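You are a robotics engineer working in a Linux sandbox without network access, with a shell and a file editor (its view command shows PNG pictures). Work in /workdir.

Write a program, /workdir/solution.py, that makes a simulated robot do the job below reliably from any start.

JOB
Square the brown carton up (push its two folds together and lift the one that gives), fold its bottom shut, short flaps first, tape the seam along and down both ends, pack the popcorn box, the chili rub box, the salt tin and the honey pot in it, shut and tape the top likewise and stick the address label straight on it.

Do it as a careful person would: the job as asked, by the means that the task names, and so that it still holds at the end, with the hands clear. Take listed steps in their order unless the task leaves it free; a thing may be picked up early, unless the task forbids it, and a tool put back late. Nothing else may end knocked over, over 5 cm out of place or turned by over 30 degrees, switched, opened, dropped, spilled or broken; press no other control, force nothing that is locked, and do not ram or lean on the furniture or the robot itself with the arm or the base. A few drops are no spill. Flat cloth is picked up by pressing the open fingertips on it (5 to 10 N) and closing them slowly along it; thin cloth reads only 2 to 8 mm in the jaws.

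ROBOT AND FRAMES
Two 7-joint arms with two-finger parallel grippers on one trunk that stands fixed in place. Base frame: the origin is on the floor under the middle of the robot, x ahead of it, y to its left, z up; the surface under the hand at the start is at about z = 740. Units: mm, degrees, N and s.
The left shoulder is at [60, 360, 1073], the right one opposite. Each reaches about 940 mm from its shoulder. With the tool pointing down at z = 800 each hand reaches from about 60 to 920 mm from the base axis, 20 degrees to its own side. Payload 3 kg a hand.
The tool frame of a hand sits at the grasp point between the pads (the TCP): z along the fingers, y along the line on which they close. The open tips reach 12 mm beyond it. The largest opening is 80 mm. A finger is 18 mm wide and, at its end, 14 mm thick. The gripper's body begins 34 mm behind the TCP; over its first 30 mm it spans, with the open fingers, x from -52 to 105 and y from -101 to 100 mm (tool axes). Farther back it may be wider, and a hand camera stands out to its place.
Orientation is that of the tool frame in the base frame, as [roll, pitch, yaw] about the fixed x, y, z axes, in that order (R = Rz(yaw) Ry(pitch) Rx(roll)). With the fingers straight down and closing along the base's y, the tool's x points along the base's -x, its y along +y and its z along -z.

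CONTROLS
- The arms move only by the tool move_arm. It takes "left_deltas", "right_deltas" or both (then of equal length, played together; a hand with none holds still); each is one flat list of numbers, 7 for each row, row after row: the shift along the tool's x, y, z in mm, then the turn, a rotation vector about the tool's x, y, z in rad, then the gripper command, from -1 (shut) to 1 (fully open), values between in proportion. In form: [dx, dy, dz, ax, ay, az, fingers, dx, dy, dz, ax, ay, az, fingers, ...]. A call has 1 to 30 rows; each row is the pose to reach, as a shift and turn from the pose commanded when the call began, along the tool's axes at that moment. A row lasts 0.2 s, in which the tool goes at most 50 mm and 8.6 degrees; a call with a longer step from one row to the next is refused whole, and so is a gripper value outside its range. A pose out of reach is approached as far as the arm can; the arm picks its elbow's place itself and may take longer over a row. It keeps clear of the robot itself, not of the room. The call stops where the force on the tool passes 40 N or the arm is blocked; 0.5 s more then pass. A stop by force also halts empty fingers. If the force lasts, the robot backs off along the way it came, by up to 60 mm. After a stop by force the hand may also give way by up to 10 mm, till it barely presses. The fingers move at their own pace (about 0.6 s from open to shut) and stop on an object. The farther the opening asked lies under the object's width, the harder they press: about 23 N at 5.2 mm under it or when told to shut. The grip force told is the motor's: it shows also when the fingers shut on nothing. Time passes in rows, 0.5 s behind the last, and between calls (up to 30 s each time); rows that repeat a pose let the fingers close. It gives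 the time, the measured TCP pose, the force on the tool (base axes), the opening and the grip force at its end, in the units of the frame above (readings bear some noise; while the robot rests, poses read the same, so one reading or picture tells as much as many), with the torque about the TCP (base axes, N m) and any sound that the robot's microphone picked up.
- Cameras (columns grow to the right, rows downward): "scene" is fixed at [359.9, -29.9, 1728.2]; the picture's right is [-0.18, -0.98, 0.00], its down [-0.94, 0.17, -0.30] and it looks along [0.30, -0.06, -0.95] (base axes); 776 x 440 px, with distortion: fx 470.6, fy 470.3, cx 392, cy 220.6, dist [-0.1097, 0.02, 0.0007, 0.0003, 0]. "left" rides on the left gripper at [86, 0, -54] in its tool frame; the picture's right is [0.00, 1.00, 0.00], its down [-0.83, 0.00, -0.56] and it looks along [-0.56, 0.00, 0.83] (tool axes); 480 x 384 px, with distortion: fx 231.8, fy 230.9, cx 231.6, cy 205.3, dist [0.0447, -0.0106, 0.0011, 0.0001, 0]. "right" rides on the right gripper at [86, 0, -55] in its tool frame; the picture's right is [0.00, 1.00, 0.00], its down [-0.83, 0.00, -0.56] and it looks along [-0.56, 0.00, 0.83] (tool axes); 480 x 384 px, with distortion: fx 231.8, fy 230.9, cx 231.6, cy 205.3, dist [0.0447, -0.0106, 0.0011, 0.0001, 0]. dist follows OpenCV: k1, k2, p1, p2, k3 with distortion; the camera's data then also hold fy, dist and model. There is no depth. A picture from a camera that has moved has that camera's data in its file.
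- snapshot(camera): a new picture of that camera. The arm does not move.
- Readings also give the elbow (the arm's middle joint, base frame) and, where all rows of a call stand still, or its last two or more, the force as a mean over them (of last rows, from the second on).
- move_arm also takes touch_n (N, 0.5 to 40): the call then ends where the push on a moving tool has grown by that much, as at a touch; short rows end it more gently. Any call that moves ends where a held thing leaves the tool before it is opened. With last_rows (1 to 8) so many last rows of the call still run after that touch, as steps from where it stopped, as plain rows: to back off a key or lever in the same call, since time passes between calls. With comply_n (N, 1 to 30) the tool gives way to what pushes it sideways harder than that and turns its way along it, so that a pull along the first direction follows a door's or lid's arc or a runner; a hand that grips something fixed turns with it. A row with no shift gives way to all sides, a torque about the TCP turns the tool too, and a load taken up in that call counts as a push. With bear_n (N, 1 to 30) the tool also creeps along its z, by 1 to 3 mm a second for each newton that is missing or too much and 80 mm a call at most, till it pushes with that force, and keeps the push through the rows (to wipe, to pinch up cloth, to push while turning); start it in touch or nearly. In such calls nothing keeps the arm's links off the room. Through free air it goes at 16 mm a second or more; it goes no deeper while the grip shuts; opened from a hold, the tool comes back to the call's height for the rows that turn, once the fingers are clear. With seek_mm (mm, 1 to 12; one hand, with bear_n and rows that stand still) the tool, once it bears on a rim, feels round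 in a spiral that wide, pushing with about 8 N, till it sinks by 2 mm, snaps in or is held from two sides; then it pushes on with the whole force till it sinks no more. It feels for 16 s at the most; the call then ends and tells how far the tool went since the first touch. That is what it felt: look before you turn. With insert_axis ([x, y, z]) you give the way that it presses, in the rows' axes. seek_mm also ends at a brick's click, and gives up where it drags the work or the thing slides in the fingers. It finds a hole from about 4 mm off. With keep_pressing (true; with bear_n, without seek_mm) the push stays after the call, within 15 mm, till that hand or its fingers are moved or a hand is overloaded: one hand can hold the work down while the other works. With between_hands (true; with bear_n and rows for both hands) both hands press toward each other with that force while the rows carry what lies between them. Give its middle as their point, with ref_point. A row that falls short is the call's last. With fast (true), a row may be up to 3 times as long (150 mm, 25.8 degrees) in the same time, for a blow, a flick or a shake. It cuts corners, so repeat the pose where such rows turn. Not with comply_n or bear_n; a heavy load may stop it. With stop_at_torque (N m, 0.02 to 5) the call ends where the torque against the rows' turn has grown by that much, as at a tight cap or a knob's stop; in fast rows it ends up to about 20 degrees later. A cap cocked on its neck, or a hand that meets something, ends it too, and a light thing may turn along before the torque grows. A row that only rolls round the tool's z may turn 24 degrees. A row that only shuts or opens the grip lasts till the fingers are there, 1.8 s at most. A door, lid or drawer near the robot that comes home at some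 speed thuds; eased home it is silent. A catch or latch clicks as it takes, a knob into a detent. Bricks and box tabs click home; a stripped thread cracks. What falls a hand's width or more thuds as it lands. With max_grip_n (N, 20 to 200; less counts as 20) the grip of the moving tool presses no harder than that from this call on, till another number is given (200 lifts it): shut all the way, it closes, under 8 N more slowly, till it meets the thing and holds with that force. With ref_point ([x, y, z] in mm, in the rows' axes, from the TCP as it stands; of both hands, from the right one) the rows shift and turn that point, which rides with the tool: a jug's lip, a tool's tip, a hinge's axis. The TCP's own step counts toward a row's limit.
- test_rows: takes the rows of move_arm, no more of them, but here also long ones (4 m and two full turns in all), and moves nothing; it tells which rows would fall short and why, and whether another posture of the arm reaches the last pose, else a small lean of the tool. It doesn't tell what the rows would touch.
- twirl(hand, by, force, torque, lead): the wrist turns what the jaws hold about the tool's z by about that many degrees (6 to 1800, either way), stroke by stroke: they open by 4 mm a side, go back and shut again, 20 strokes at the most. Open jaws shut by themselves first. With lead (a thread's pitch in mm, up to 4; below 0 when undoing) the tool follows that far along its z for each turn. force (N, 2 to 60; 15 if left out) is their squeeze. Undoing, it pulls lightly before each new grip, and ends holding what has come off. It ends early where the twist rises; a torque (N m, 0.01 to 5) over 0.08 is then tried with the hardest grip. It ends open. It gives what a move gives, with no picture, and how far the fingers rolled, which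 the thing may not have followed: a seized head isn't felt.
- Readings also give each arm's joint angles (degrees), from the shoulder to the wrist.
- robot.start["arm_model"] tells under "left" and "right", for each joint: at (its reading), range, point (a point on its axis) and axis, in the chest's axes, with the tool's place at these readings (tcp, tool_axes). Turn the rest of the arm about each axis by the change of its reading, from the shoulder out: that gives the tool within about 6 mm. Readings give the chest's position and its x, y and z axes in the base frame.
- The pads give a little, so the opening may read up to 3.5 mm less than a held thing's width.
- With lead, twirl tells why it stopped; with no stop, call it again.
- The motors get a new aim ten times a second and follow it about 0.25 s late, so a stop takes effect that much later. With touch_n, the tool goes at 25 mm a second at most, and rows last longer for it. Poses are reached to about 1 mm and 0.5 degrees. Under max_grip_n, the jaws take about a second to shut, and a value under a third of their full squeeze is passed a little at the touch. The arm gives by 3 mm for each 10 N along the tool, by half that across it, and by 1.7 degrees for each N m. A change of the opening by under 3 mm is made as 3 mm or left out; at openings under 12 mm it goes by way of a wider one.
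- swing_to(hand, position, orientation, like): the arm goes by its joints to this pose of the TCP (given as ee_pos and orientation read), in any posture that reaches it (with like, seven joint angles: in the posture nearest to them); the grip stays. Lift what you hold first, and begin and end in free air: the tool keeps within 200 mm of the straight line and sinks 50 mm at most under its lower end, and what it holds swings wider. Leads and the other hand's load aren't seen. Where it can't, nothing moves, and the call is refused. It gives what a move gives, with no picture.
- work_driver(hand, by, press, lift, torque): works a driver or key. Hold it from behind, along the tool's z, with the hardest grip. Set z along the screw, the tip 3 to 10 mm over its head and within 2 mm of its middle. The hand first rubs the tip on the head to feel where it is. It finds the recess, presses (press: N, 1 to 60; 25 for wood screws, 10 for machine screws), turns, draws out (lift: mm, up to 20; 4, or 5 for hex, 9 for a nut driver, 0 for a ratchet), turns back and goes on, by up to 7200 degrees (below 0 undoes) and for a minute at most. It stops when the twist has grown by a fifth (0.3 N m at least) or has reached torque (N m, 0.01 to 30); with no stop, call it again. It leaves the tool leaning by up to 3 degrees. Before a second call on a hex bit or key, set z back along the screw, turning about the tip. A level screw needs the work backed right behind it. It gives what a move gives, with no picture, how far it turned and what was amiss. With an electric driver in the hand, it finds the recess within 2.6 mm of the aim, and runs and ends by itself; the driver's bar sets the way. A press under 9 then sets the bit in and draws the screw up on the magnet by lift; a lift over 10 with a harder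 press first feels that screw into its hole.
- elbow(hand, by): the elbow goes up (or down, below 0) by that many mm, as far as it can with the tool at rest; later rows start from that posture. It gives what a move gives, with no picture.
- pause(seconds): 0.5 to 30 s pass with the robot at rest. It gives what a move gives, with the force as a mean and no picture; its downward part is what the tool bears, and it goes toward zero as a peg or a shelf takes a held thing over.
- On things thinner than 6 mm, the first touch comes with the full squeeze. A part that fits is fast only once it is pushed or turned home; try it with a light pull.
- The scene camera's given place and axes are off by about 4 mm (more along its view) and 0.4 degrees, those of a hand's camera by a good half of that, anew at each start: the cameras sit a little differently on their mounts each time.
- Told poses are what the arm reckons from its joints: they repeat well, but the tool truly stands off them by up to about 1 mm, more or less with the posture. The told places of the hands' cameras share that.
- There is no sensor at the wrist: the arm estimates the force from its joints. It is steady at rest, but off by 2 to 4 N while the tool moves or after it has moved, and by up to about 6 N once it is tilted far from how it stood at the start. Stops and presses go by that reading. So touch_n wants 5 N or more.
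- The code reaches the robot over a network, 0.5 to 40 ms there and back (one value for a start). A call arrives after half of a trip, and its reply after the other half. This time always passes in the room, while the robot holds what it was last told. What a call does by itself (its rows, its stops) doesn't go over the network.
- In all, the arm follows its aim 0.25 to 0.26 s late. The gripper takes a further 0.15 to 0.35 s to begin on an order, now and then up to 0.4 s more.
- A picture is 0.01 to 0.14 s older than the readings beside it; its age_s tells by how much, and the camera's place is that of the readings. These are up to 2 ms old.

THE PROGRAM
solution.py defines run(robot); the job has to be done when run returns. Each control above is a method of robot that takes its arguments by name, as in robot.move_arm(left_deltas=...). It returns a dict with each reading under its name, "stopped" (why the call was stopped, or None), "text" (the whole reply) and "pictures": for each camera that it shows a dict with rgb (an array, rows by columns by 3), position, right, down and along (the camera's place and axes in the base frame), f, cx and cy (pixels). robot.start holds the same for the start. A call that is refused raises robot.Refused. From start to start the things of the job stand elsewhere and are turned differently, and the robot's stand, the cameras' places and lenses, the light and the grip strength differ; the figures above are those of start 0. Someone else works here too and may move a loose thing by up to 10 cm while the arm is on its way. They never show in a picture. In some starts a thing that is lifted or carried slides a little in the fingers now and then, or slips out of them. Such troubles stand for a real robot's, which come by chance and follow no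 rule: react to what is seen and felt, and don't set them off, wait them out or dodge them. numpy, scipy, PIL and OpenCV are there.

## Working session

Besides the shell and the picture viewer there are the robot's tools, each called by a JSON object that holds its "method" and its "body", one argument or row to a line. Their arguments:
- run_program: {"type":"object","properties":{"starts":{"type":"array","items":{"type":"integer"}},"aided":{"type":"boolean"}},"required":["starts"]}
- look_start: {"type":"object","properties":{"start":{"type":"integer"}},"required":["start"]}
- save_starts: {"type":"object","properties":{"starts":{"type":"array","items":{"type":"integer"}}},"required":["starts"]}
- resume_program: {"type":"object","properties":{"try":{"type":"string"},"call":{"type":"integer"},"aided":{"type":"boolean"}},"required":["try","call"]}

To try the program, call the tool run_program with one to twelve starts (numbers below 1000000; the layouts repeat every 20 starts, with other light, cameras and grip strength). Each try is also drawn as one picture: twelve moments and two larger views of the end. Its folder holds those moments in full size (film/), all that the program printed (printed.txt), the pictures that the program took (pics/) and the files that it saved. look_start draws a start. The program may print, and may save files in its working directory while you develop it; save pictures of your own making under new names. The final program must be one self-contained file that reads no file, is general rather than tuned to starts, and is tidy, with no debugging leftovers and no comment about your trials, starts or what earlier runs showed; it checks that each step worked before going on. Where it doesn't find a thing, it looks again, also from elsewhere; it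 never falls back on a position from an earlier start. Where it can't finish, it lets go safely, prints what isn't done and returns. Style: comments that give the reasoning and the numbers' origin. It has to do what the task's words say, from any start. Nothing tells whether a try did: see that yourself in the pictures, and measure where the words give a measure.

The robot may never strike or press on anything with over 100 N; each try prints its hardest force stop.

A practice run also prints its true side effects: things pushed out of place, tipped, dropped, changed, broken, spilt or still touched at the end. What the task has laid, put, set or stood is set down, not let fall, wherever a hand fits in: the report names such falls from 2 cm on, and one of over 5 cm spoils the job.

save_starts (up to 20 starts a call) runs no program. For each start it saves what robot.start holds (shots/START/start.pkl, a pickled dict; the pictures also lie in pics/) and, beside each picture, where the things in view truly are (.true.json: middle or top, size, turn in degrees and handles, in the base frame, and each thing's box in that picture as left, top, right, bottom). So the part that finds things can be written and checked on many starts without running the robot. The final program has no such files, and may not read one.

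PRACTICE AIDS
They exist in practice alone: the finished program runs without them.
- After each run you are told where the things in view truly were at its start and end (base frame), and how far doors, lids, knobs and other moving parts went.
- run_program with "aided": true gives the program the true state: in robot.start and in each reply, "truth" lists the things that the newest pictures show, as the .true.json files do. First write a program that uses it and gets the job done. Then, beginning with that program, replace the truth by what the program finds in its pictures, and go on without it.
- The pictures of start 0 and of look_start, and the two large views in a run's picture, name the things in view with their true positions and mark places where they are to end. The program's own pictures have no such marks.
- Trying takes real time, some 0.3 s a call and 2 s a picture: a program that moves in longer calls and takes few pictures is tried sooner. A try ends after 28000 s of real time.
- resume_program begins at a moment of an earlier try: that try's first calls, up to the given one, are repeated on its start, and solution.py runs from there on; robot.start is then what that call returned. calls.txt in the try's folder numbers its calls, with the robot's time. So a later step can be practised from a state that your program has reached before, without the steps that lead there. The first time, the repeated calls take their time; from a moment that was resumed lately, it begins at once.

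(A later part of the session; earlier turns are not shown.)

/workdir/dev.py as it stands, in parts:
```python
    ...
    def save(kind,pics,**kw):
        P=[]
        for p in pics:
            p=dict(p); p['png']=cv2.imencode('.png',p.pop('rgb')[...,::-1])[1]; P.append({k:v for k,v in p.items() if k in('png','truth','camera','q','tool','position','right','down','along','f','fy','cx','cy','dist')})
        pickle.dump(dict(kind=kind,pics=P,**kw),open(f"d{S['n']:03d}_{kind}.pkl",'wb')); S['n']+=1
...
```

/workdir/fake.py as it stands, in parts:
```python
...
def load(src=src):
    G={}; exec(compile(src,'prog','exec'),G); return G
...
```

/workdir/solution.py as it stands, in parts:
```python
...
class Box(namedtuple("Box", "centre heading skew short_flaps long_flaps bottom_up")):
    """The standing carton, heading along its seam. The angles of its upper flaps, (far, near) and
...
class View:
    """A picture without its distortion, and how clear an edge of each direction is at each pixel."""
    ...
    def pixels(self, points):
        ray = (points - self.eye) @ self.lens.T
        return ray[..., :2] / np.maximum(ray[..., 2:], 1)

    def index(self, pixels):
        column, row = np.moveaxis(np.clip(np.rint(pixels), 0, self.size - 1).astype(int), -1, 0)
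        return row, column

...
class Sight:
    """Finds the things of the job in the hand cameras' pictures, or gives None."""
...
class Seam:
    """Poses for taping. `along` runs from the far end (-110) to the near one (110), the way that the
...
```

View /workdir/s1.png

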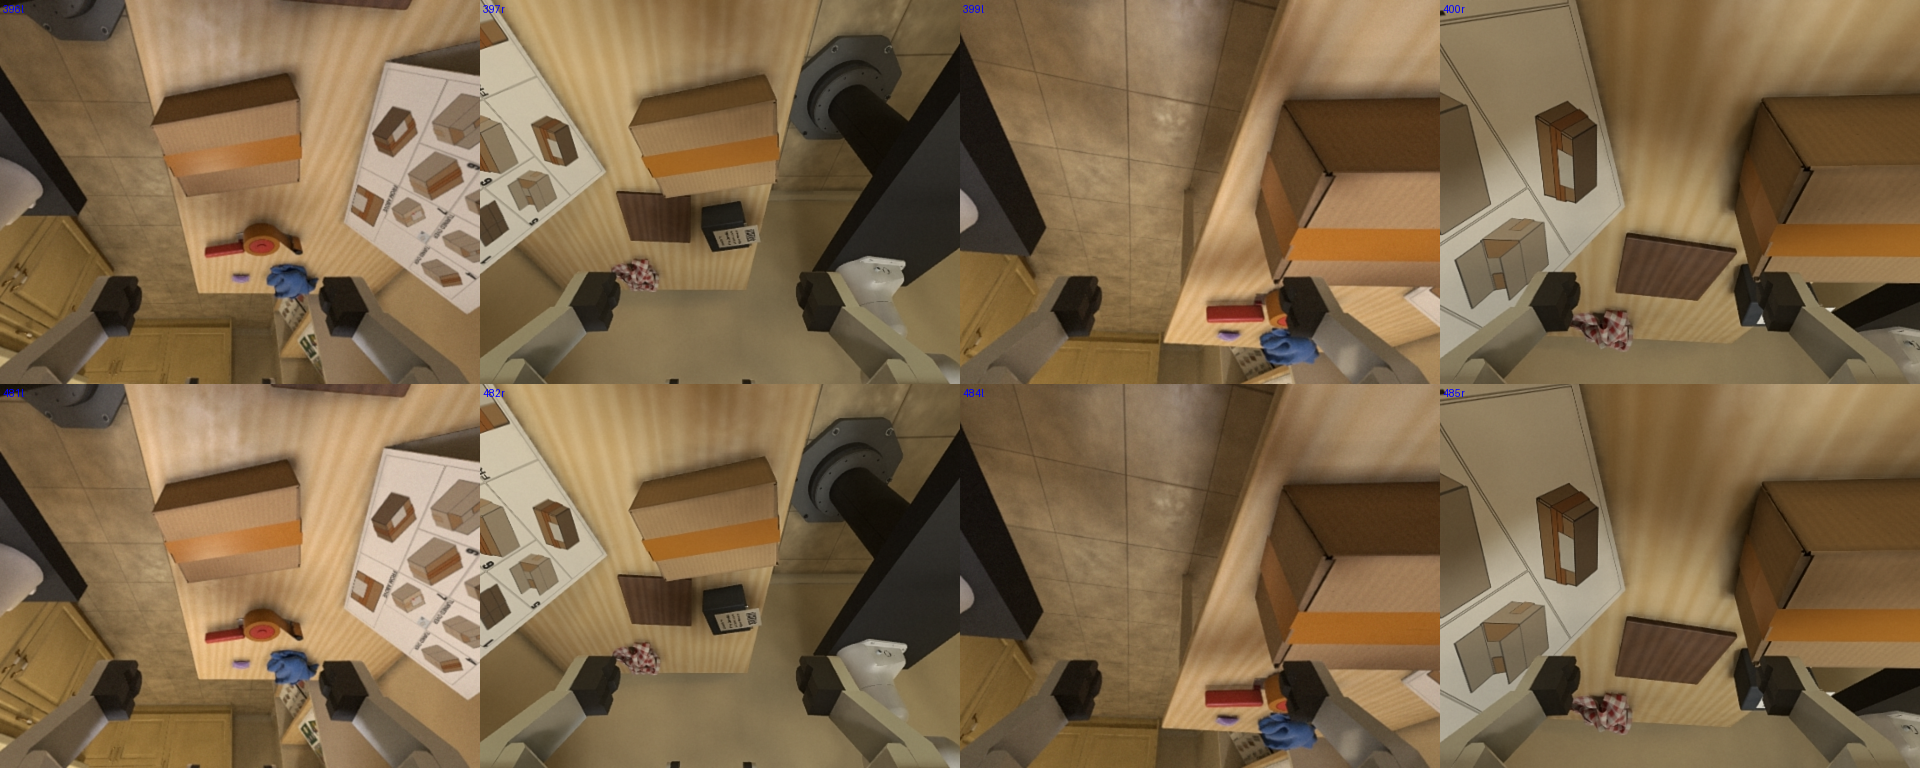

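View /workdir/s2.png

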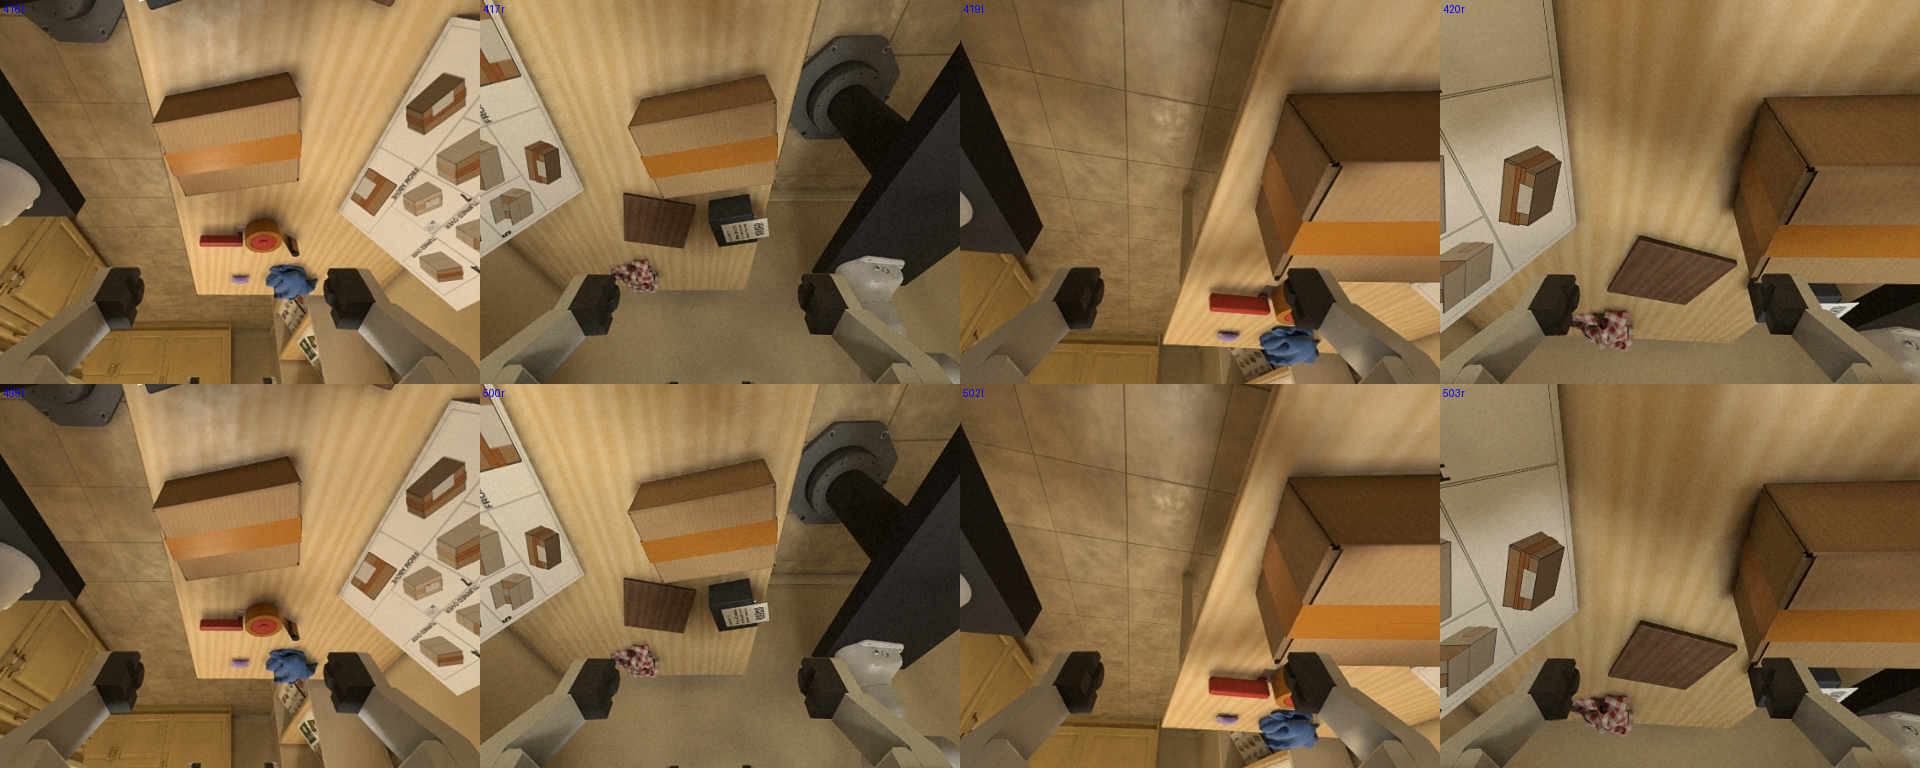

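View /workdir/v3.png

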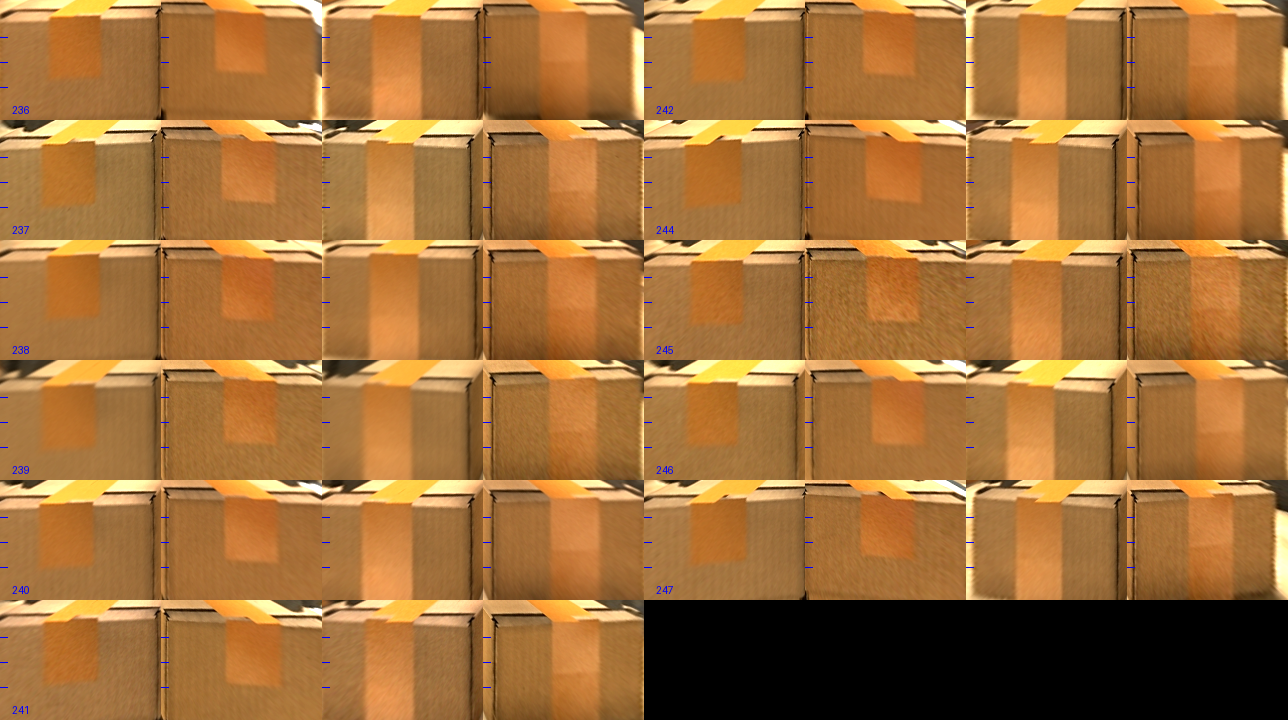

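```bash
cd /workdir && export OMP_NUM_THREADS=1 && grep -n "redness" solution.py; sed -n 420,440p solution.py; nproc; cat > t_tape3.py <<'E'
import sys,glob,json,numpy as np,cv2,pickle
from PIL import Image
from multiprocessing import Pool
import solution as S
def pic(f):
    j=json.load(open(f[:-4]+'.json')); j['rgb']=np.array(Image.open(f).convert('RGB')); return j
def one(d):
    P=sorted((int(f.split('/')[-1].split('_')[0]),f.split('_')[-1][0],f) for f in glob.glob(d+'/pics/*.png') if 'scene' not in f)
    pairs=[(a[0],a[2],b[2]) for a,b in zip(P,P[1:]) if a[1]=='l' and b[1]=='r' and b[0]-a[0] in(1,2)]
    legs=[(p,q) for p,q in zip(pairs,pairs[1:]) if q[0]-p[0] in(3,4)]
    out=[]
    for k,(p,q) in enumerate(legs):
        V=[S.View(pic(f)) for f in p[1:]]
        box=S.Sight(None,None).box(V,S.Box(S.TAPE_AT,10.,0.,(90,90),(90,90),k==0))
        if box is None: continue
        out.append((d,k,box,p,q))
    return out
if __name__=='__main__':
    ds=sorted(glob.glob('runs/09[27]_start*'))
    with Pool(4) as p: R=sum(p.map(one,ds),[])
    pickle.dump(R,open('tape3.pkl','wb'))
E
timeout 200 python t_tape3.py; cat > t_tape4.py <<'E'
import pickle,numpy as np,json
from t_tape3 import pic,S
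for d,k,box,p,q in pickle.load(open('tape3.pkl','rb')):
    seam=S.Seam(box); line=f'{d[-3:]} {k} '
    def diff(v,pts,across):
        h,l,r=(v.redness[v.index(v.pixels(pts+across*a))] for a in(0,48,-48)); return h-(l+r)/2
    for f in p[1:]:
        x=diff(S.View(pic(f)),seam.top+np.outer(np.arange(-100,101,10),seam.run),seam.left); line+=f' top {np.mean(x>.05):.2f}'
    for f,end in zip(q[1:],(seam.run,-seam.run)):
        v=S.View(pic(f)); x=diff(v,seam.top+110*end-np.outer(range(15,36,5),S.Z),seam.left); line+=f' | {np.round(x,2)}'
        if k==0: line+=f' bare {np.round(diff(v,seam.top+110*end-np.outer(range(75,96,5),S.Z),seam.left),2)}'
    print(line)
E
timeout 200 python t_tape4.py
```

```text
433:        tones, self.redness = logs @ TONES.T, logs[..., 0] - logs[..., 1]
477:        here, left, right = (self.redness[self.index(self.pixels(points + across * aside))] for aside in (0, 48, -48))

class View:
    """A picture without its distortion, and how clear an edge of each direction is at each pixel."""

    def __init__(self, picture):
        camera = np.array([[picture["f"], 0, picture["cx"]], [0, picture["fy"], picture["cy"]], [0, 0, 1]])
        rgb, distortion = np.asarray(picture["rgb"], np.float32), np.array(picture["dist"], float)
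        self.size = np.array(rgb.shape[1::-1])
        maps = cv2.initUndistortRectifyMap(camera, distortion, None, camera, self.size, cv2.CV_32FC1)
        rgb = cv2.remap(rgb, *maps, cv2.INTER_LINEAR, borderMode=cv2.BORDER_REPLICATE)
        self.eye = np.array(picture["position"], float)
        self.lens = camera @ np.array([picture[axis] for axis in ("right", "down", "along")])
        logs = cv2.GaussianBlur(np.log(rgb + 16), (0, 0), 0.8)
        tones, self.redness = logs @ TONES.T, logs[..., 0] - logs[..., 1]
        slope_x, slope_y = (cv2.Sobel(tones, -1, *order) / 8 for order in ((1, 0), (0, 1)))
        column, row = np.meshgrid(np.arange(-5, 6), np.arange(-5, 6))
        edges = []
        for angle in np.arange(DIRECTIONS) * 180 / DIRECTIONS:
            # Averaging along the edge quiets grain and print. Steps saturate from 6 % a pixel on, so
            # that a faint edge of card counts beside a bold one, and only what stands out is kept.
            c, s = float(cs(angle)), float(sn(angle))
1
224 0  top 1.00 top 1.00 | [0.17 0.15 0.14 0.14 0.15] bare [ 0.02  0.01 -0.01  0.01  0.02] | [0.16 0.13 0.12 0.11 0.1 ] bare [ 0.02 -0.01 -0.01 -0.    0.01]
224 1  top 1.00 top 1.00 | [0.17 0.12 0.11 0.12 0.1 ] | [0.07 0.07 0.06 0.06 0.06]
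225 0  top 1.00 top 1.00 | [0.15 0.15 0.16 0.14 0.15] bare [ 0.01  0.01  0.01  0.01 -0.01] | [0.16 0.15 0.14 0.13 0.11] bare [ 0.    0.   -0.01 -0.   -0.01]
225 1  top 1.00 top 1.00 | [0.13 0.13 0.13 0.11 0.1 ] | [0.08 0.07 0.07 0.07 0.07]
226 0  top 1.00 top 1.00 | [0.15 0.16 0.15 0.15 0.16] bare [ 0.01 -0.02 -0.    0.01  0.01] | [0.16 0.15 0.14 0.14 0.12] bare [ 0.01  0.   -0.   -0.01 -0.01]
226 1  top 1.00 top 1.00 | [0.15 0.11 0.12 0.12 0.1 ] | [0.08 0.07 0.06 0.06 0.06]
227 0  top 1.00 top 1.00 | [0.16 0.17 0.15 0.15 0.15] bare [0.01 0.01 0.01 0.01 0.01] | [0.15 0.17 0.15 0.15 0.14] bare [ 0.    0.   -0.    0.   -0.01]
227 1  top 1.00 top 1.00 | [0.13 0.12 0.12 0.11 0.11] | [0.08 0.07 0.07 0.06 0.07]
228 0  top 1.00 top 1.00 | [0.17 0.16 0.15 0.15 0.15] bare [ 0.02  0.   -0.   -0.    0.  ] | [0.14 0.13 0.11 0.11 0.09] bare [-0.    0.   -0.    0.01  0.01]
228 1  top 1.00 top 1.00 | [0.13 0.13 0.12 0.11 0.11] | [0.09 0.06 0.05 0.07 0.06]
229 0  top 1.00 top 1.00 | [0.16 0.15 0.13 0.14 0.15] bare [0.   0.01 0.01 0.01 0.01] | [0.16 0.16 0.14 0.15 0.13] bare [ 0.   -0.   -0.   -0.02 -0.01]
229 1  top 1.00 top 1.00 | [0.13 0.11 0.12 0.11 0.11] | [0.08 0.08 0.07 0.06 0.07]
230 0  top 1.00 top 1.00 | [0.16 0.16 0.14 0.14 0.14] bare [ 0.06  0.    0.   -0.   -0.  ] | [0.16 0.16 0.13 0.13 0.12] bare [0.   0.01 0.01 0.01 0.01]
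231 0  top 1.00 top 1.00 | [0.17 0.15 0.15 0.15 0.13] bare [-0.01  0.    0.01 -0.01 -0.  ] | [0.15 0.15 0.12 0.12 0.1 ] bare [-0.    0.   -0.    0.   -0.01]
231 1  top 1.00 top 1.00 | [0.16 0.1  0.09 0.09 0.08] | [0.06 0.07 0.07 0.07 0.06]
232 0  top 1.00 top 1.00 | [0.18 0.15 0.14 0.14 0.14] bare [ 0.08  0.02  0.    0.01 -0.  ] | [0.18 0.16 0.14 0.16 0.1 ] bare [ 0.    0.01 -0.01 -0.01  0.  ]
232 1  top 1.00 top 1.00 | [0.18 0.13 0.12 0.11 0.1 ] | [0.06 0.09 0.08 0.07 0.08]
233 0  top 1.00 top 1.00 | [0.2  0.14 0.14 0.12 0.13] bare [0.07 0.   0.   0.   0.  ] | [0.13 0.14 0.13 0.12 0.11] bare [ 0.02  0.   -0.    0.01  0.01]
233 1  top 1.00 top 1.00 | [0.18 0.13 0.12 0.11 0.09] | [0.07 0.07 0.06 0.05 0.06]
234 0  top 1.00 top 1.00 | [0.14 0.18 0.14 0.15 0.14] bare [ 0.01 -0.02 -0.   -0.   -0.  ] | [0.15 0.14 0.13 0.12 0.1 ] bare [ 0.01  0.    0.01 -0.01  0.  ]
234 1  top 0.95 top 1.00 | [0.13 0.13 0.09 0.1  0.11] | [0.06 0.08 0.06 0.06 0.06]
235 0  top 1.00 top 1.00 | [0.16 0.15 0.15 0.14 0.14] bare [ 0.01 -0.   -0.    0.    0.01] | [0.16 0.15 0.13 0.13 0.11] bare [-0.   -0.    0.    0.   -0.01]
235 1  top 1.00 top 1.00 | [0.13 0.12 0.12 0.1  0.1 ] | [0.08 0.07 0.06 0.06 0.06]
236 0  top 1.00 top 1.00 | [0.15 0.15 0.15 0.14 0.13] bare [ 0.01 -0.   -0.01  0.01  0.01] | [0.15 0.14 0.13 0.13 0.11] bare [-0.01 -0.01  0.   -0.01 -0.  ]
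236 1  top 1.00 top 1.00 | [0.13 0.11 0.11 0.11 0.1 ] | [0.07 0.07 0.06 0.06 0.06]
237 0  top 1.00 top 1.00 | [0.18 0.15 0.15 0.15 0.15] bare [ 0.04 -0.01  0.   -0.01  0.  ] | [0.15 0.13 0.13 0.12 0.1 ] bare [-0.   -0.   -0.01  0.   -0.  ]
237 1  top 1.00 top 1.00 | [0.14 0.12 0.12 0.11 0.11] | [0.08 0.06 0.07 0.07 0.05]
238 0  top 1.00 top 1.00 | [0.15 0.14 0.15 0.15 0.14] bare [ 0.   -0.01  0.   -0.   -0.  ] | [0.14 0.16 0.13 0.14 0.14] bare [0.   0.02 0.02 0.   0.  ]
238 1  top 1.00 top 1.00 | [0.12 0.12 0.11 0.1  0.1 ] | [0.08 0.06 0.08 0.07 0.07]
239 0  top 1.00 top 1.00 | [0.18 0.16 0.15 0.15 0.14] bare [0.09 0.01 0.   0.   0.  ] | [0.16 0.15 0.16 0.13 0.11] bare [ 0.02 -0.02 -0.01 -0.01  0.01]
239 1  top 0.90 top 1.00 | [0.19 0.14 0.12 0.11 0.1 ] | [0.08 0.08 0.08 0.07 0.06]
240 0  top 1.00 top 1.00 | [0.17 0.14 0.14 0.13 0.14] bare [ 0.04  0.   -0.   -0.01 -0.01] | [0.15 0.14 0.13 0.12 0.11] bare [ 0.01  0.01  0.   -0.01 -0.01]
240 1  top 1.00 top 1.00 | [0.12 0.11 0.1  0.1  0.08] | [0.07 0.07 0.05 0.06 0.06]
241 0  top 1.00 top 1.00 | [0.15 0.15 0.15 0.14 0.15] bare [-0.01  0.   -0.   -0.   -0.01] | [0.16 0.16 0.15 0.15 0.12] bare [ 0.01 -0.   -0.   -0.    0.  ]
241 1  top 0.90 top 1.00 | [0.1  0.11 0.11 0.11 0.1 ] | [0.07 0.06 0.06 0.07 0.05]
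241 2  top 0.90 top 1.00 | [0.13 0.12 0.1  0.1  0.09] | [0.08 0.06 0.06 0.06 0.06]
242 0  top 1.00 top 1.00 | [0.15 0.15 0.14 0.14 0.15] bare [ 0.01  0.   -0.01 -0.   -0.  ] | [0.15 0.14 0.12 0.11 0.11] bare [ 0.01 -0.   -0.01 -0.   -0.01]
242 1  top 0.95 top 1.00 | [0.12 0.11 0.11 0.1  0.09] | [0.08 0.07 0.06 0.07 0.07]
244 0  top 1.00 top 1.00 | [0.16 0.16 0.16 0.14 0.14] bare [ 0.03  0.   -0.    0.01 -0.01] | [0.14 0.14 0.13 0.11 0.1 ] bare [-0.   -0.01 -0.   -0.01 -0.  ]
244 1  top 1.00 top 1.00 | [0.14 0.12 0.12 0.1  0.1 ] | [0.07 0.05 0.05 0.06 0.06]
245 0  top 1.00 top 1.00 | [0.16 0.16 0.15 0.14 0.15] bare [ 0.02 -0.01 -0.   -0.01 -0.02] | [0.15 0.14 0.13 0.12 0.13] bare [ 0.02  0.03 -0.   -0.01 -0.01]
245 1  top 1.00 top 1.00 | [0.13 0.14 0.11 0.11 0.1 ] | [0.07 0.08 0.06 0.07 0.05]
245 2  top 1.00 top 1.00 | [0.14 0.12 0.12 0.13 0.09] | [0.09 0.09 0.06 0.08 0.07]
246 0  top 1.00 top 1.00 | [0.16 0.14 0.14 0.15 0.14] bare [ 0.03 -0.    0.    0.01  0.  ] | [0.15 0.15 0.14 0.13 0.11] bare [ 0.03 -0.01 -0.01  0.01 -0.01]
246 1  top 1.00 top 1.00 | [0.18 0.13 0.11 0.1  0.1 ] | [0.08 0.07 0.07 0.05 0.06]
247 0  top 1.00 top 1.00 | [0.17 0.16 0.15 0.15 0.15] bare [ 0.01 -0.   -0.   -0.   -0.01] | [0.15 0.17 0.16 0.14 0.13] bare [-0.01 -0.01 -0.01 -0.01 -0.01]
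247 1  top 1.00 top 1.00 | [0.15 0.12 0.12 0.12 0.11] | [0.08 0.07 0.06 0.06 0.07]
```

```bash
cd /workdir && grep -n "sqrt\|arccos\|arcsin\|linalg.inv\|linalg.solve\|np.log\| next(\|unit(" solution.py | cut -c1-170; ls runs/097_start247/pics | grep left.png | tr '\n' ' '; echo; ls runs/097_start244/pics | grep left.png | tr '\n' ' '; echo; ls runs/097_start246/pics | grep left.png | tr '\n' ' '; sed -n 1312,1468p solution.py
```

```text
50:def unit(v):
56:    return Rotation.from_rotvec(unit(axis) * np.radians(angle)).as_matrix()
66:    z = unit(z)
67:    x = unit(x - z * (x @ z))
319:        along = unit(side)
332:        along = unit(side)
432:        logs = cv2.GaussianBlur(np.log(rgb + 16), (0, 0), 0.8)
443:            step = np.sqrt(np.einsum("ijk,ijk->ij", step, step))
484:        to_panel = np.linalg.inv(np.stack([shape.panels[:, 1], shape.panels[:, 2], normal], 1))
577:            values = values + np.linalg.solve(normal, gain)
675:            half = 12.9 / np.sqrt(1 - (17.5 / (view.eye @ axes[:, 2])) ** 2)
799:        target = target + unit(to_shoulder) * max(0, np.linalg.norm(to_shoulder) - 775)
1331:        top, away = point(lying.xy, lying.top), unit(min(gaps, key=np.linalg.norm))
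000_left.png 021_left.png 034_left.png 052_left.png 070_left.png 085_left.png 095_left.png 106_left.png 116_left.png 182_left.png 185_left.png 208_left.png 219_left.png 228_left.png 233_left.png 235_left.png 237_left.png 249_left.png 251_left.png 264_left.png 268_left.png 271_left.png 273_left.png 287_left.png 289_left.png 291_left.png 303_left.png 305_left.png 308_left.png 319_left.png 328_left.png 337_left.png 347_left.png 357_left.png 415_left.png 418_left.png 425_left.png 442_left.png 452_left.png 
000_left.png 021_left.png 034_left.png 052_left.png 070_left.png 085_left.png 095_left.png 106_left.png 116_left.png 183_left.png 186_left.png 209_left.png 220_left.png 229_left.png 234_left.png 236_left.png 238_left.png 250_left.png 252_left.png 255_left.png 266_left.png 269_left.png 271_left.png 283_left.png 285_left.png 287_left.png 297_left.png 302_left.png 304_left.png 306_left.png 318_left.png 328_left.png 336_left.png 347_left.png 357_left.png 415_left.png 418_left.png 426_left.png 441_left.png 454_left.png 
000_left.png 021_left.png 035_left.png 053_left.png 072_left.png 087_left.png 097_left.png 108_left.png 118_left.png 184_left.png 187_left.png 211_left.png 222_left.png 231_left.png 235_left.png 237_left.png 240_left.png 252_left.png 254_left.png 256_left.png 268_left.png 270_left.png 273_left.png 283_left.png 287_left.png 290_left.png 292_left.png 304_left.png 306_left.png 308_left.png 319_left.png 328_left.png 336_left.png 348_left.png 356_left.png 414_left.png 417_left.png 424_left.png 440_left.png 452_left.png     # ------------------------------------------------------------------ packing
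    def see_good(self, name):
        """The first view takes in the board and the way to the carton, the others all that the hand reaches."""
        def find(views, expected):
            lying = self.sight.good(views, name, expected, 200)
            return lying if lying and self.box.gap(lying.xy) > 10 else None  # a packed one may look like it

        self.arms.go(RIGHT_ASIDE)
        return self.see_thing("left", (np.array([705.0, 5.0, 990.0]), reaching(0, 15)), find,
                              Thing(np.array([755.0, 60.0]), 0.0), spread=1.6)

    def free_good(self, name, lying):
        """A good that has slipped may lie too near another one for a finger to fit between them. Under
        the shut fingertips it is slid 32 mm away from that. Returns whether there was one."""
        arms, others = self.arms, (self.sight.good(self.views, other, lying, 110) for other in GOODS if other != name)
        gaps = [point(lying.xy - other.xy, 0) for other in others if other]
        gaps = [gap for gap in gaps if 40 < np.linalg.norm(gap) < 95]  # what is nearer is the good itself
        if not gaps:
            return False
        top, away = point(lying.xy, lying.top), unit(min(gaps, key=np.linalg.norm))
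        arm, lean = left_reach(lying.xy)

        def tips(along, up):
            return {"left": placed(INNER_EDGE, top + along * away + up * Z, reaching(arm, lean + 10))}

        arms.go(tips(-8, 150), tips(-8, 40), jaws={"left": 0})
        up = arms.feel(partial(tips, -8), (10, *range(-1, -8, -1)), lambda: arms.force("left")[2], 5)
        check(up is not None, f"the {name} is not under the fingers")
        arms.go(tips(24, up), tips(24, 20), step=4)
        arms.go(tips(24, 150))
        return True

    def take_good(self, name, far):
        """Looks again from close by and once more before the jaws shut, as it may be moved meanwhile.
        A good that has tumbled fits its model only roughly from so near, and may lie aslant in the jaws."""
        arms, how, missed = self.arms, PACKING[name], self.missed_grips
        tumbled = missed > 1 or self.good_lost_at is not None
        # A can may have rolled up to the feeder, which the hand's body clears only when it is upright.
        least_lean = 0 if tumbled and GOODS[name].form == "can" else how.pick_lean

        def at(lying, up):
            # The wrist turns from 35 right of the arm's line. A can is taken along that, or after a miss askew.
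            (arm, lean), askew = left_reach(lying.xy), (0, 20, 40, -15, 100)[missed % 5]
            turn = askew if lying.good.form == "can" else (lying.yaw - arm + 35) % 180 - 35
            yaw = arm + turn
            axes = (reaching(yaw, max(least_lean, lean / cs(turn))) if turn < 55
                    else frame(level(arm) * sn(lean) - Z * cs(lean), level(yaw)))
            offset = min(how.grip_offset, lying.good.depth / 2 - 12)
            return {"left": (point(lying.xy, lying.top - how.grip_depth + up) + offset * level(yaw), axes)}

        arms.go(at(far, 170), at(far, 75))
        lying = self.sight.good(self.views + [self.sight.view("left")], name, far, 24, 0.55 if tumbled else 0.72)
        check(lying, f"the {name} is no longer under the hand")
        self.missed_grips += 1
        arms.go(at(lying, 55), at(lying, 0), step=3 if tumbled else 5, touch_n=8)
        # With the TCP 3 over its top, 9 mm of the fingertips hold it.
        check(arms.pose("left")[0][2] < lying.top + 3, f"the hand has met something at the {name}")
        check(tumbled or self.sight.still_there([self.sight.view("left")], lying), f"the {name} has been moved")
        check(abs(arms.grip("left", 0) - lying.good.width + 1) < 4 + 3 * tumbled, f"the {name} is not in the jaws")
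        self.good_held, self.missed_grips = arms.aim["left"], 0
        arms.shift(left=(990 - arms.aim["left"][0][2]) * Z)
        return lying.good

    def stow_good(self, name, good):
        """Over the short flaps, which stand 920 high, and down till it is felt to rest. If it meets
        something on the way, it is tried again a little to the left."""
        arms, box, how = self.arms, self.box, PACKING[name]
        foot = self.good_held[1].T @ Z * (how.grip_depth - good.height)  # in the hand's frame

        def in_box(underside, nudge=0):
            where = point(box.centre, underside) + level(box.heading - 90) * (how.across + nudge)
            return {"left": placed(foot, where, reaching(box.heading - 90, how.place_lean))}

        arms.go(in_box(955))
        for nudge in (0, -4):
            arms.go(in_box(box.rim + 22, nudge), step=15)
            if not arms.go(in_box(how.floor + 18, nudge), step=5, touch_n=8):
                check(arms.go(in_box(TABLE, nudge), step=2, touch_n=6), f"the {name} finds no rest in the carton")
                break
        check(arms.pose("left")[0][2] + how.grip_depth < box.rim + 2, f"the {name} stands out of the carton")
        arms.grip("left", min(80, good.width + 16))
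        self.good_held = None
        arms.go(in_box(955, nudge), step=20)

    def return_good(self):
        arms, (where, axes) = self.arms, self.good_held
        arms.shift(left=max(0, 990 - arms.aim["left"][0][2]) * Z)
        arms.go({"left": (point(where, 990), axes)}, {"left": (where + 20 * Z, axes)}, step=30)
        arms.go({"left": (where - 4 * Z, axes)}, step=2, touch_n=6)

    # ------------------------------------------------------------------ the label
    def carry_label(self):
        """The label, 114 by 76, juts out of its feeder toward the robot. It is taken by that end,
        peeled off upward and laid, free end first, on the left flap from the seam to the edge."""
        arms, box = self.arms, self.box
        arms.go(RIGHT_ASIDE)
        label = self.see_thing("left", (np.array([540.0, 110.0, 1010.0]), leaning(Y, 0)),
                               lambda views, expected: self.sight.label(views, expected, FEEDER),
                               Thing(np.array([530.0, 50.0]), 0.0))
        check(label, "the label is not to be seen")
        slant = turned(Y, -max(0, -8 - label.yaw))  # the wrist comes no farther round than to -8 degrees

        def hand(origin, heading, along, up, tilt):
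            """The fingers point along the heading, `tilt` below level, one over the other."""
            ahead = level(heading)
            axes = frame(ahead * cs(tilt) - Z * sn(tilt), level(heading + 90))
            return {"left": placed(TIP, origin + ahead * along + Z * up, axes @ slant.T)}

        end = point(label.xy, FEEDER) - 57 * level(label.yaw)
        arms.grip("left", 32)
        arms.swing("left", hand(end, label.yaw, -20, 140, 28)["left"], [50, 23, 0, 142, -125, 50, 75])
        arms.go(hand(end, label.yaw, -30, 50, 28))
        arms.go(hand(end, label.yaw, -22, 18, 28), step=15)
        arms.go(hand(end, label.yaw, 13, 7, 28), step=6)
        arms.grip("left", 0)
        arms.go(*[hand(end, label.yaw, *at, 28) for at in ((15, 15), (20, 35), (26, 60), (28, 90), (28, 150))], rows=4)
        # Its free end now hangs about 71 ahead of the tips and 70 below them, and sticks where it lands.
        spot = point(box.centre, box.rim + 2) + 36 * level(box.heading + 90)
        arms.go(hand(spot, box.heading, -14, 130, 28))
        arms.go(*[hand(spot, box.heading, *at) for at in ((-14, 78, 28), (-14, 68, 28), (-26, 54, 32), (-34, 40, 38),
                                                          (-39, 30, 42), (-39, 22, 45))], step=4)
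        # The lower finger is drawn out from under the glue along its own length.
        arms.grip("left", 16)
        self.label_carried = True
        arms.go(*[hand(spot, box.heading, along, up, 45) for along, up in ((-48, 25), (-58, 32), (-70, 42))], step=3)
        arms.go(hand(spot, box.heading, -90, 70, 45), hand(spot, box.heading, -90, 180, 45))
        arms.swing("left", *REST["left"])

    def see_label(self):
        box = self.see_box()
        return self.sight.label(self.views, Thing(box.centre, box.heading), box.rim + 2)

    def press_label(self, label):
        """Dabs it down at six places, with two fingers and 7 N."""
        arms, top, across = self.arms, point(label.xy, self.box.rim + 2), level(label.yaw + 90)

        def dab(aside, up):
            return {"left": placed(TIP, top + across * aside + Z * up, leaning(across, 0))}

        arms.go({**dab(0, 60), **RIGHT_ASIDE}, jaws={"left": 60})
        arms.go(dab(0, 12), step=20)
        up = arms.feel(partial(dab, 0), (10, -3, -5, -7, -9), lambda: arms.force("left")[2], 7)
        check(up is not None, "the label is not under the fingers")
        for aside in (22, -22):
            arms.go(dab(0, 10), dab(aside, 10), dab(aside, up), dab(aside, up), dab(aside, 10), step=6)
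        arms.go(dab(0, 120))

    # ------------------------------------------------------------------ the steps, each with its check
    # A step goes by the carton's state as last seen, so that it can be repeated after a failure.
    def place_sleeve(self):
        for _ in range(4):
            sleeve = self.see_sleeve()
            if np.linalg.norm(sleeve.fold - SQUARING.fold) < 12 and abs(sleeve.yaw - SQUARING.yaw) < 3.5:
                return
            self.drag_sleeve()
            self.sleeve = SQUARING
        raise Trouble("the flat carton does not follow the fingers")
```

View /workdir/v1.png

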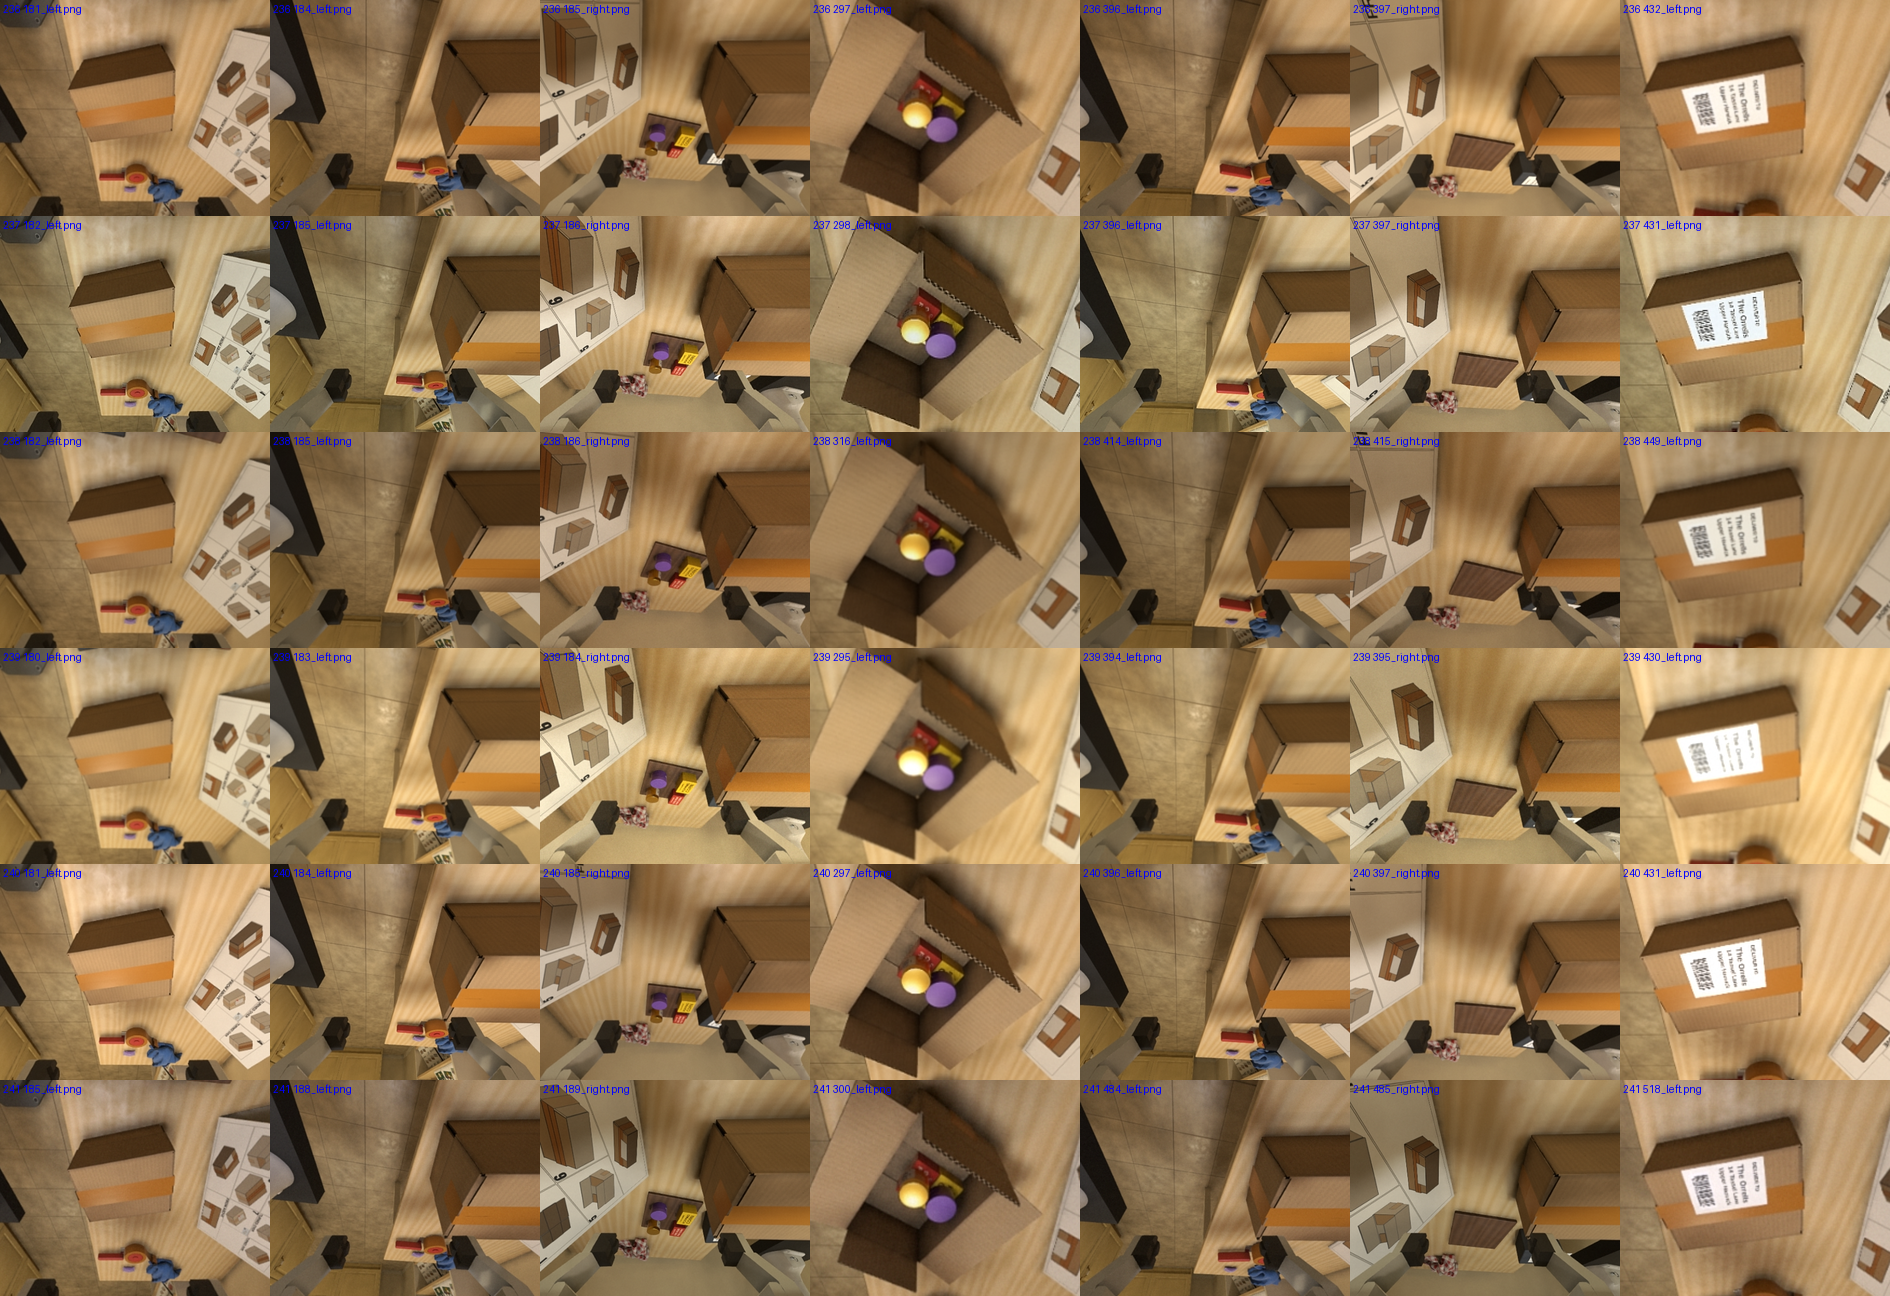

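View /workdir/v2.png

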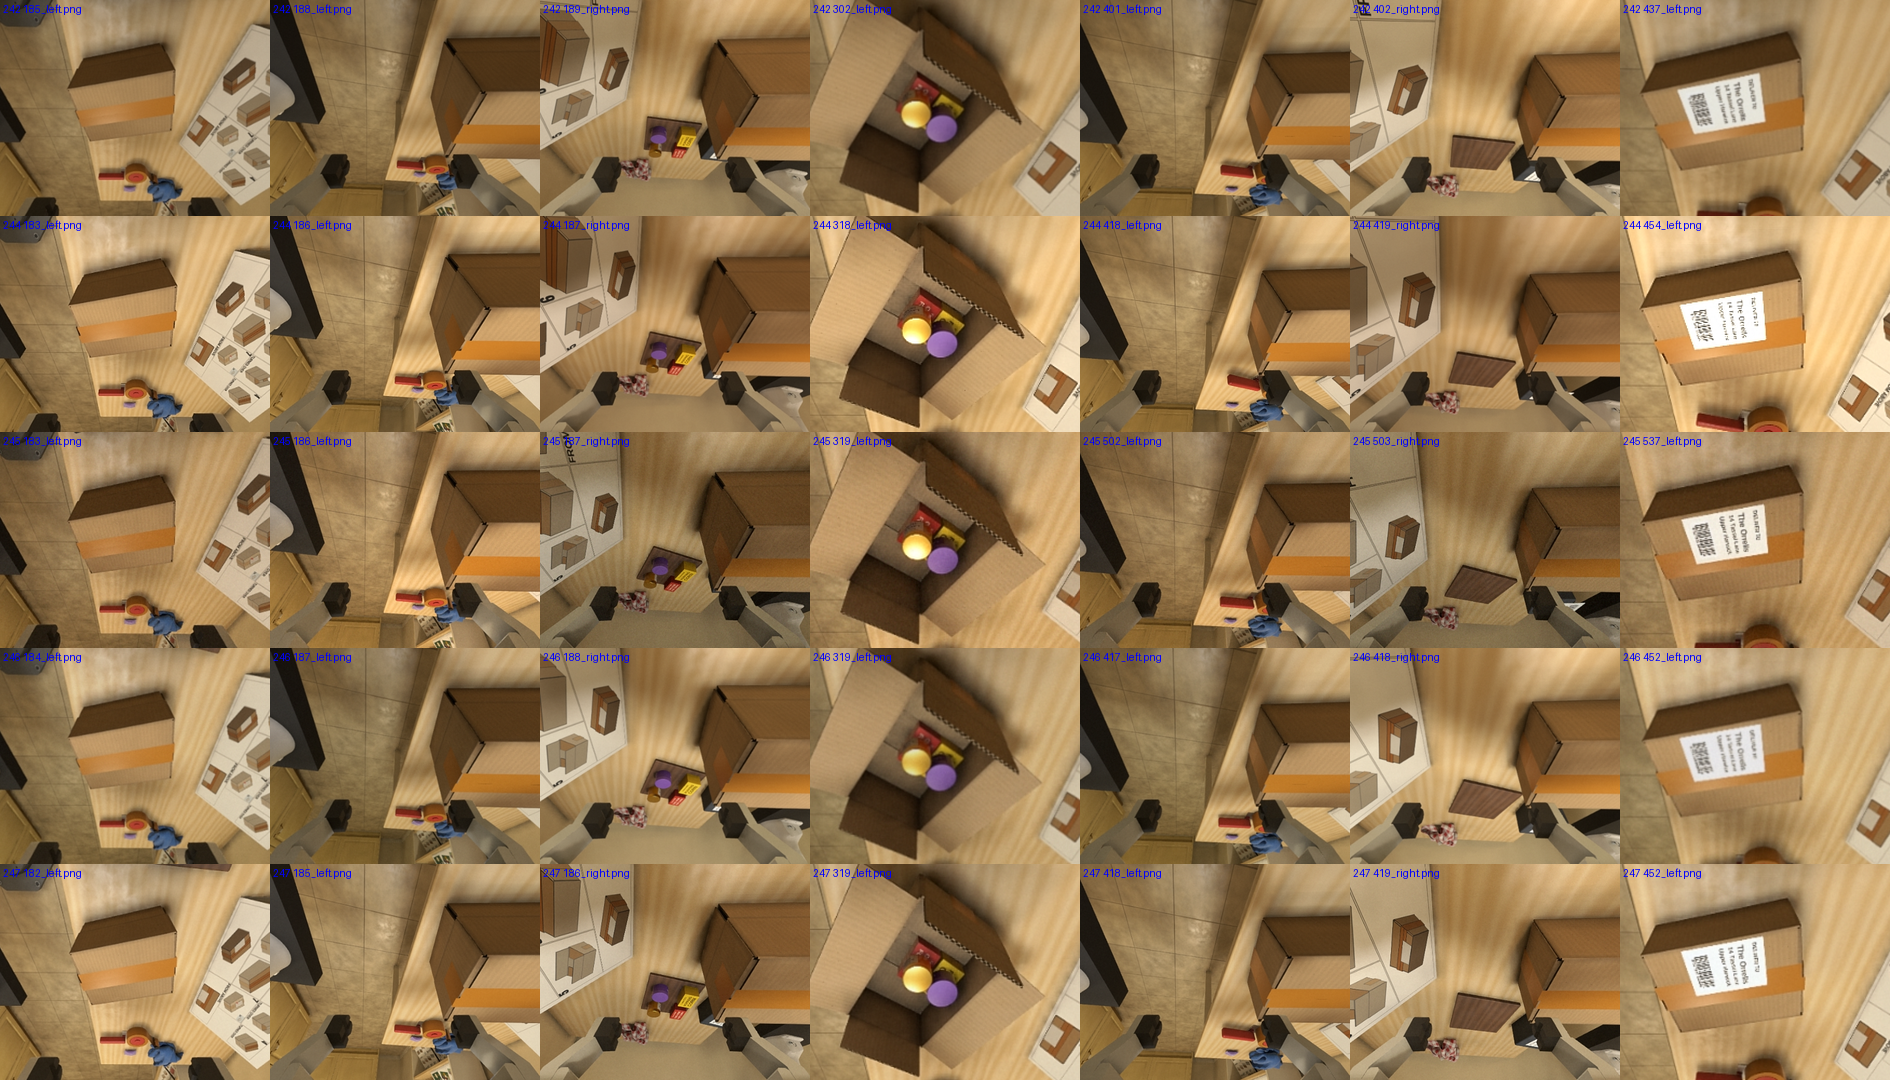

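```bash
cd /workdir && python - <<'E'
from PIL import Image, ImageDraw
rows=[('247',[249,251,268,271]),('244',[283,285,287,302]),('246',[268,270,273,287]),('245',[285,287,290,304])]
W=Image.new('RGB',(360*4,288*4))
for r,(s,ns) in enumerate(rows):
    for c,n in enumerate(ns):
        i=Image.open(f'runs/097_start{s}/pics/{n}_left.png').convert('RGB').resize((360,288)); ImageDraw.Draw(i).text((3,3),f'{s} {n}',fill=(0,0,255)); W.paste(i,(c*360,r*288))
W.save('s1.png')
E
```

```text
(no output)
```

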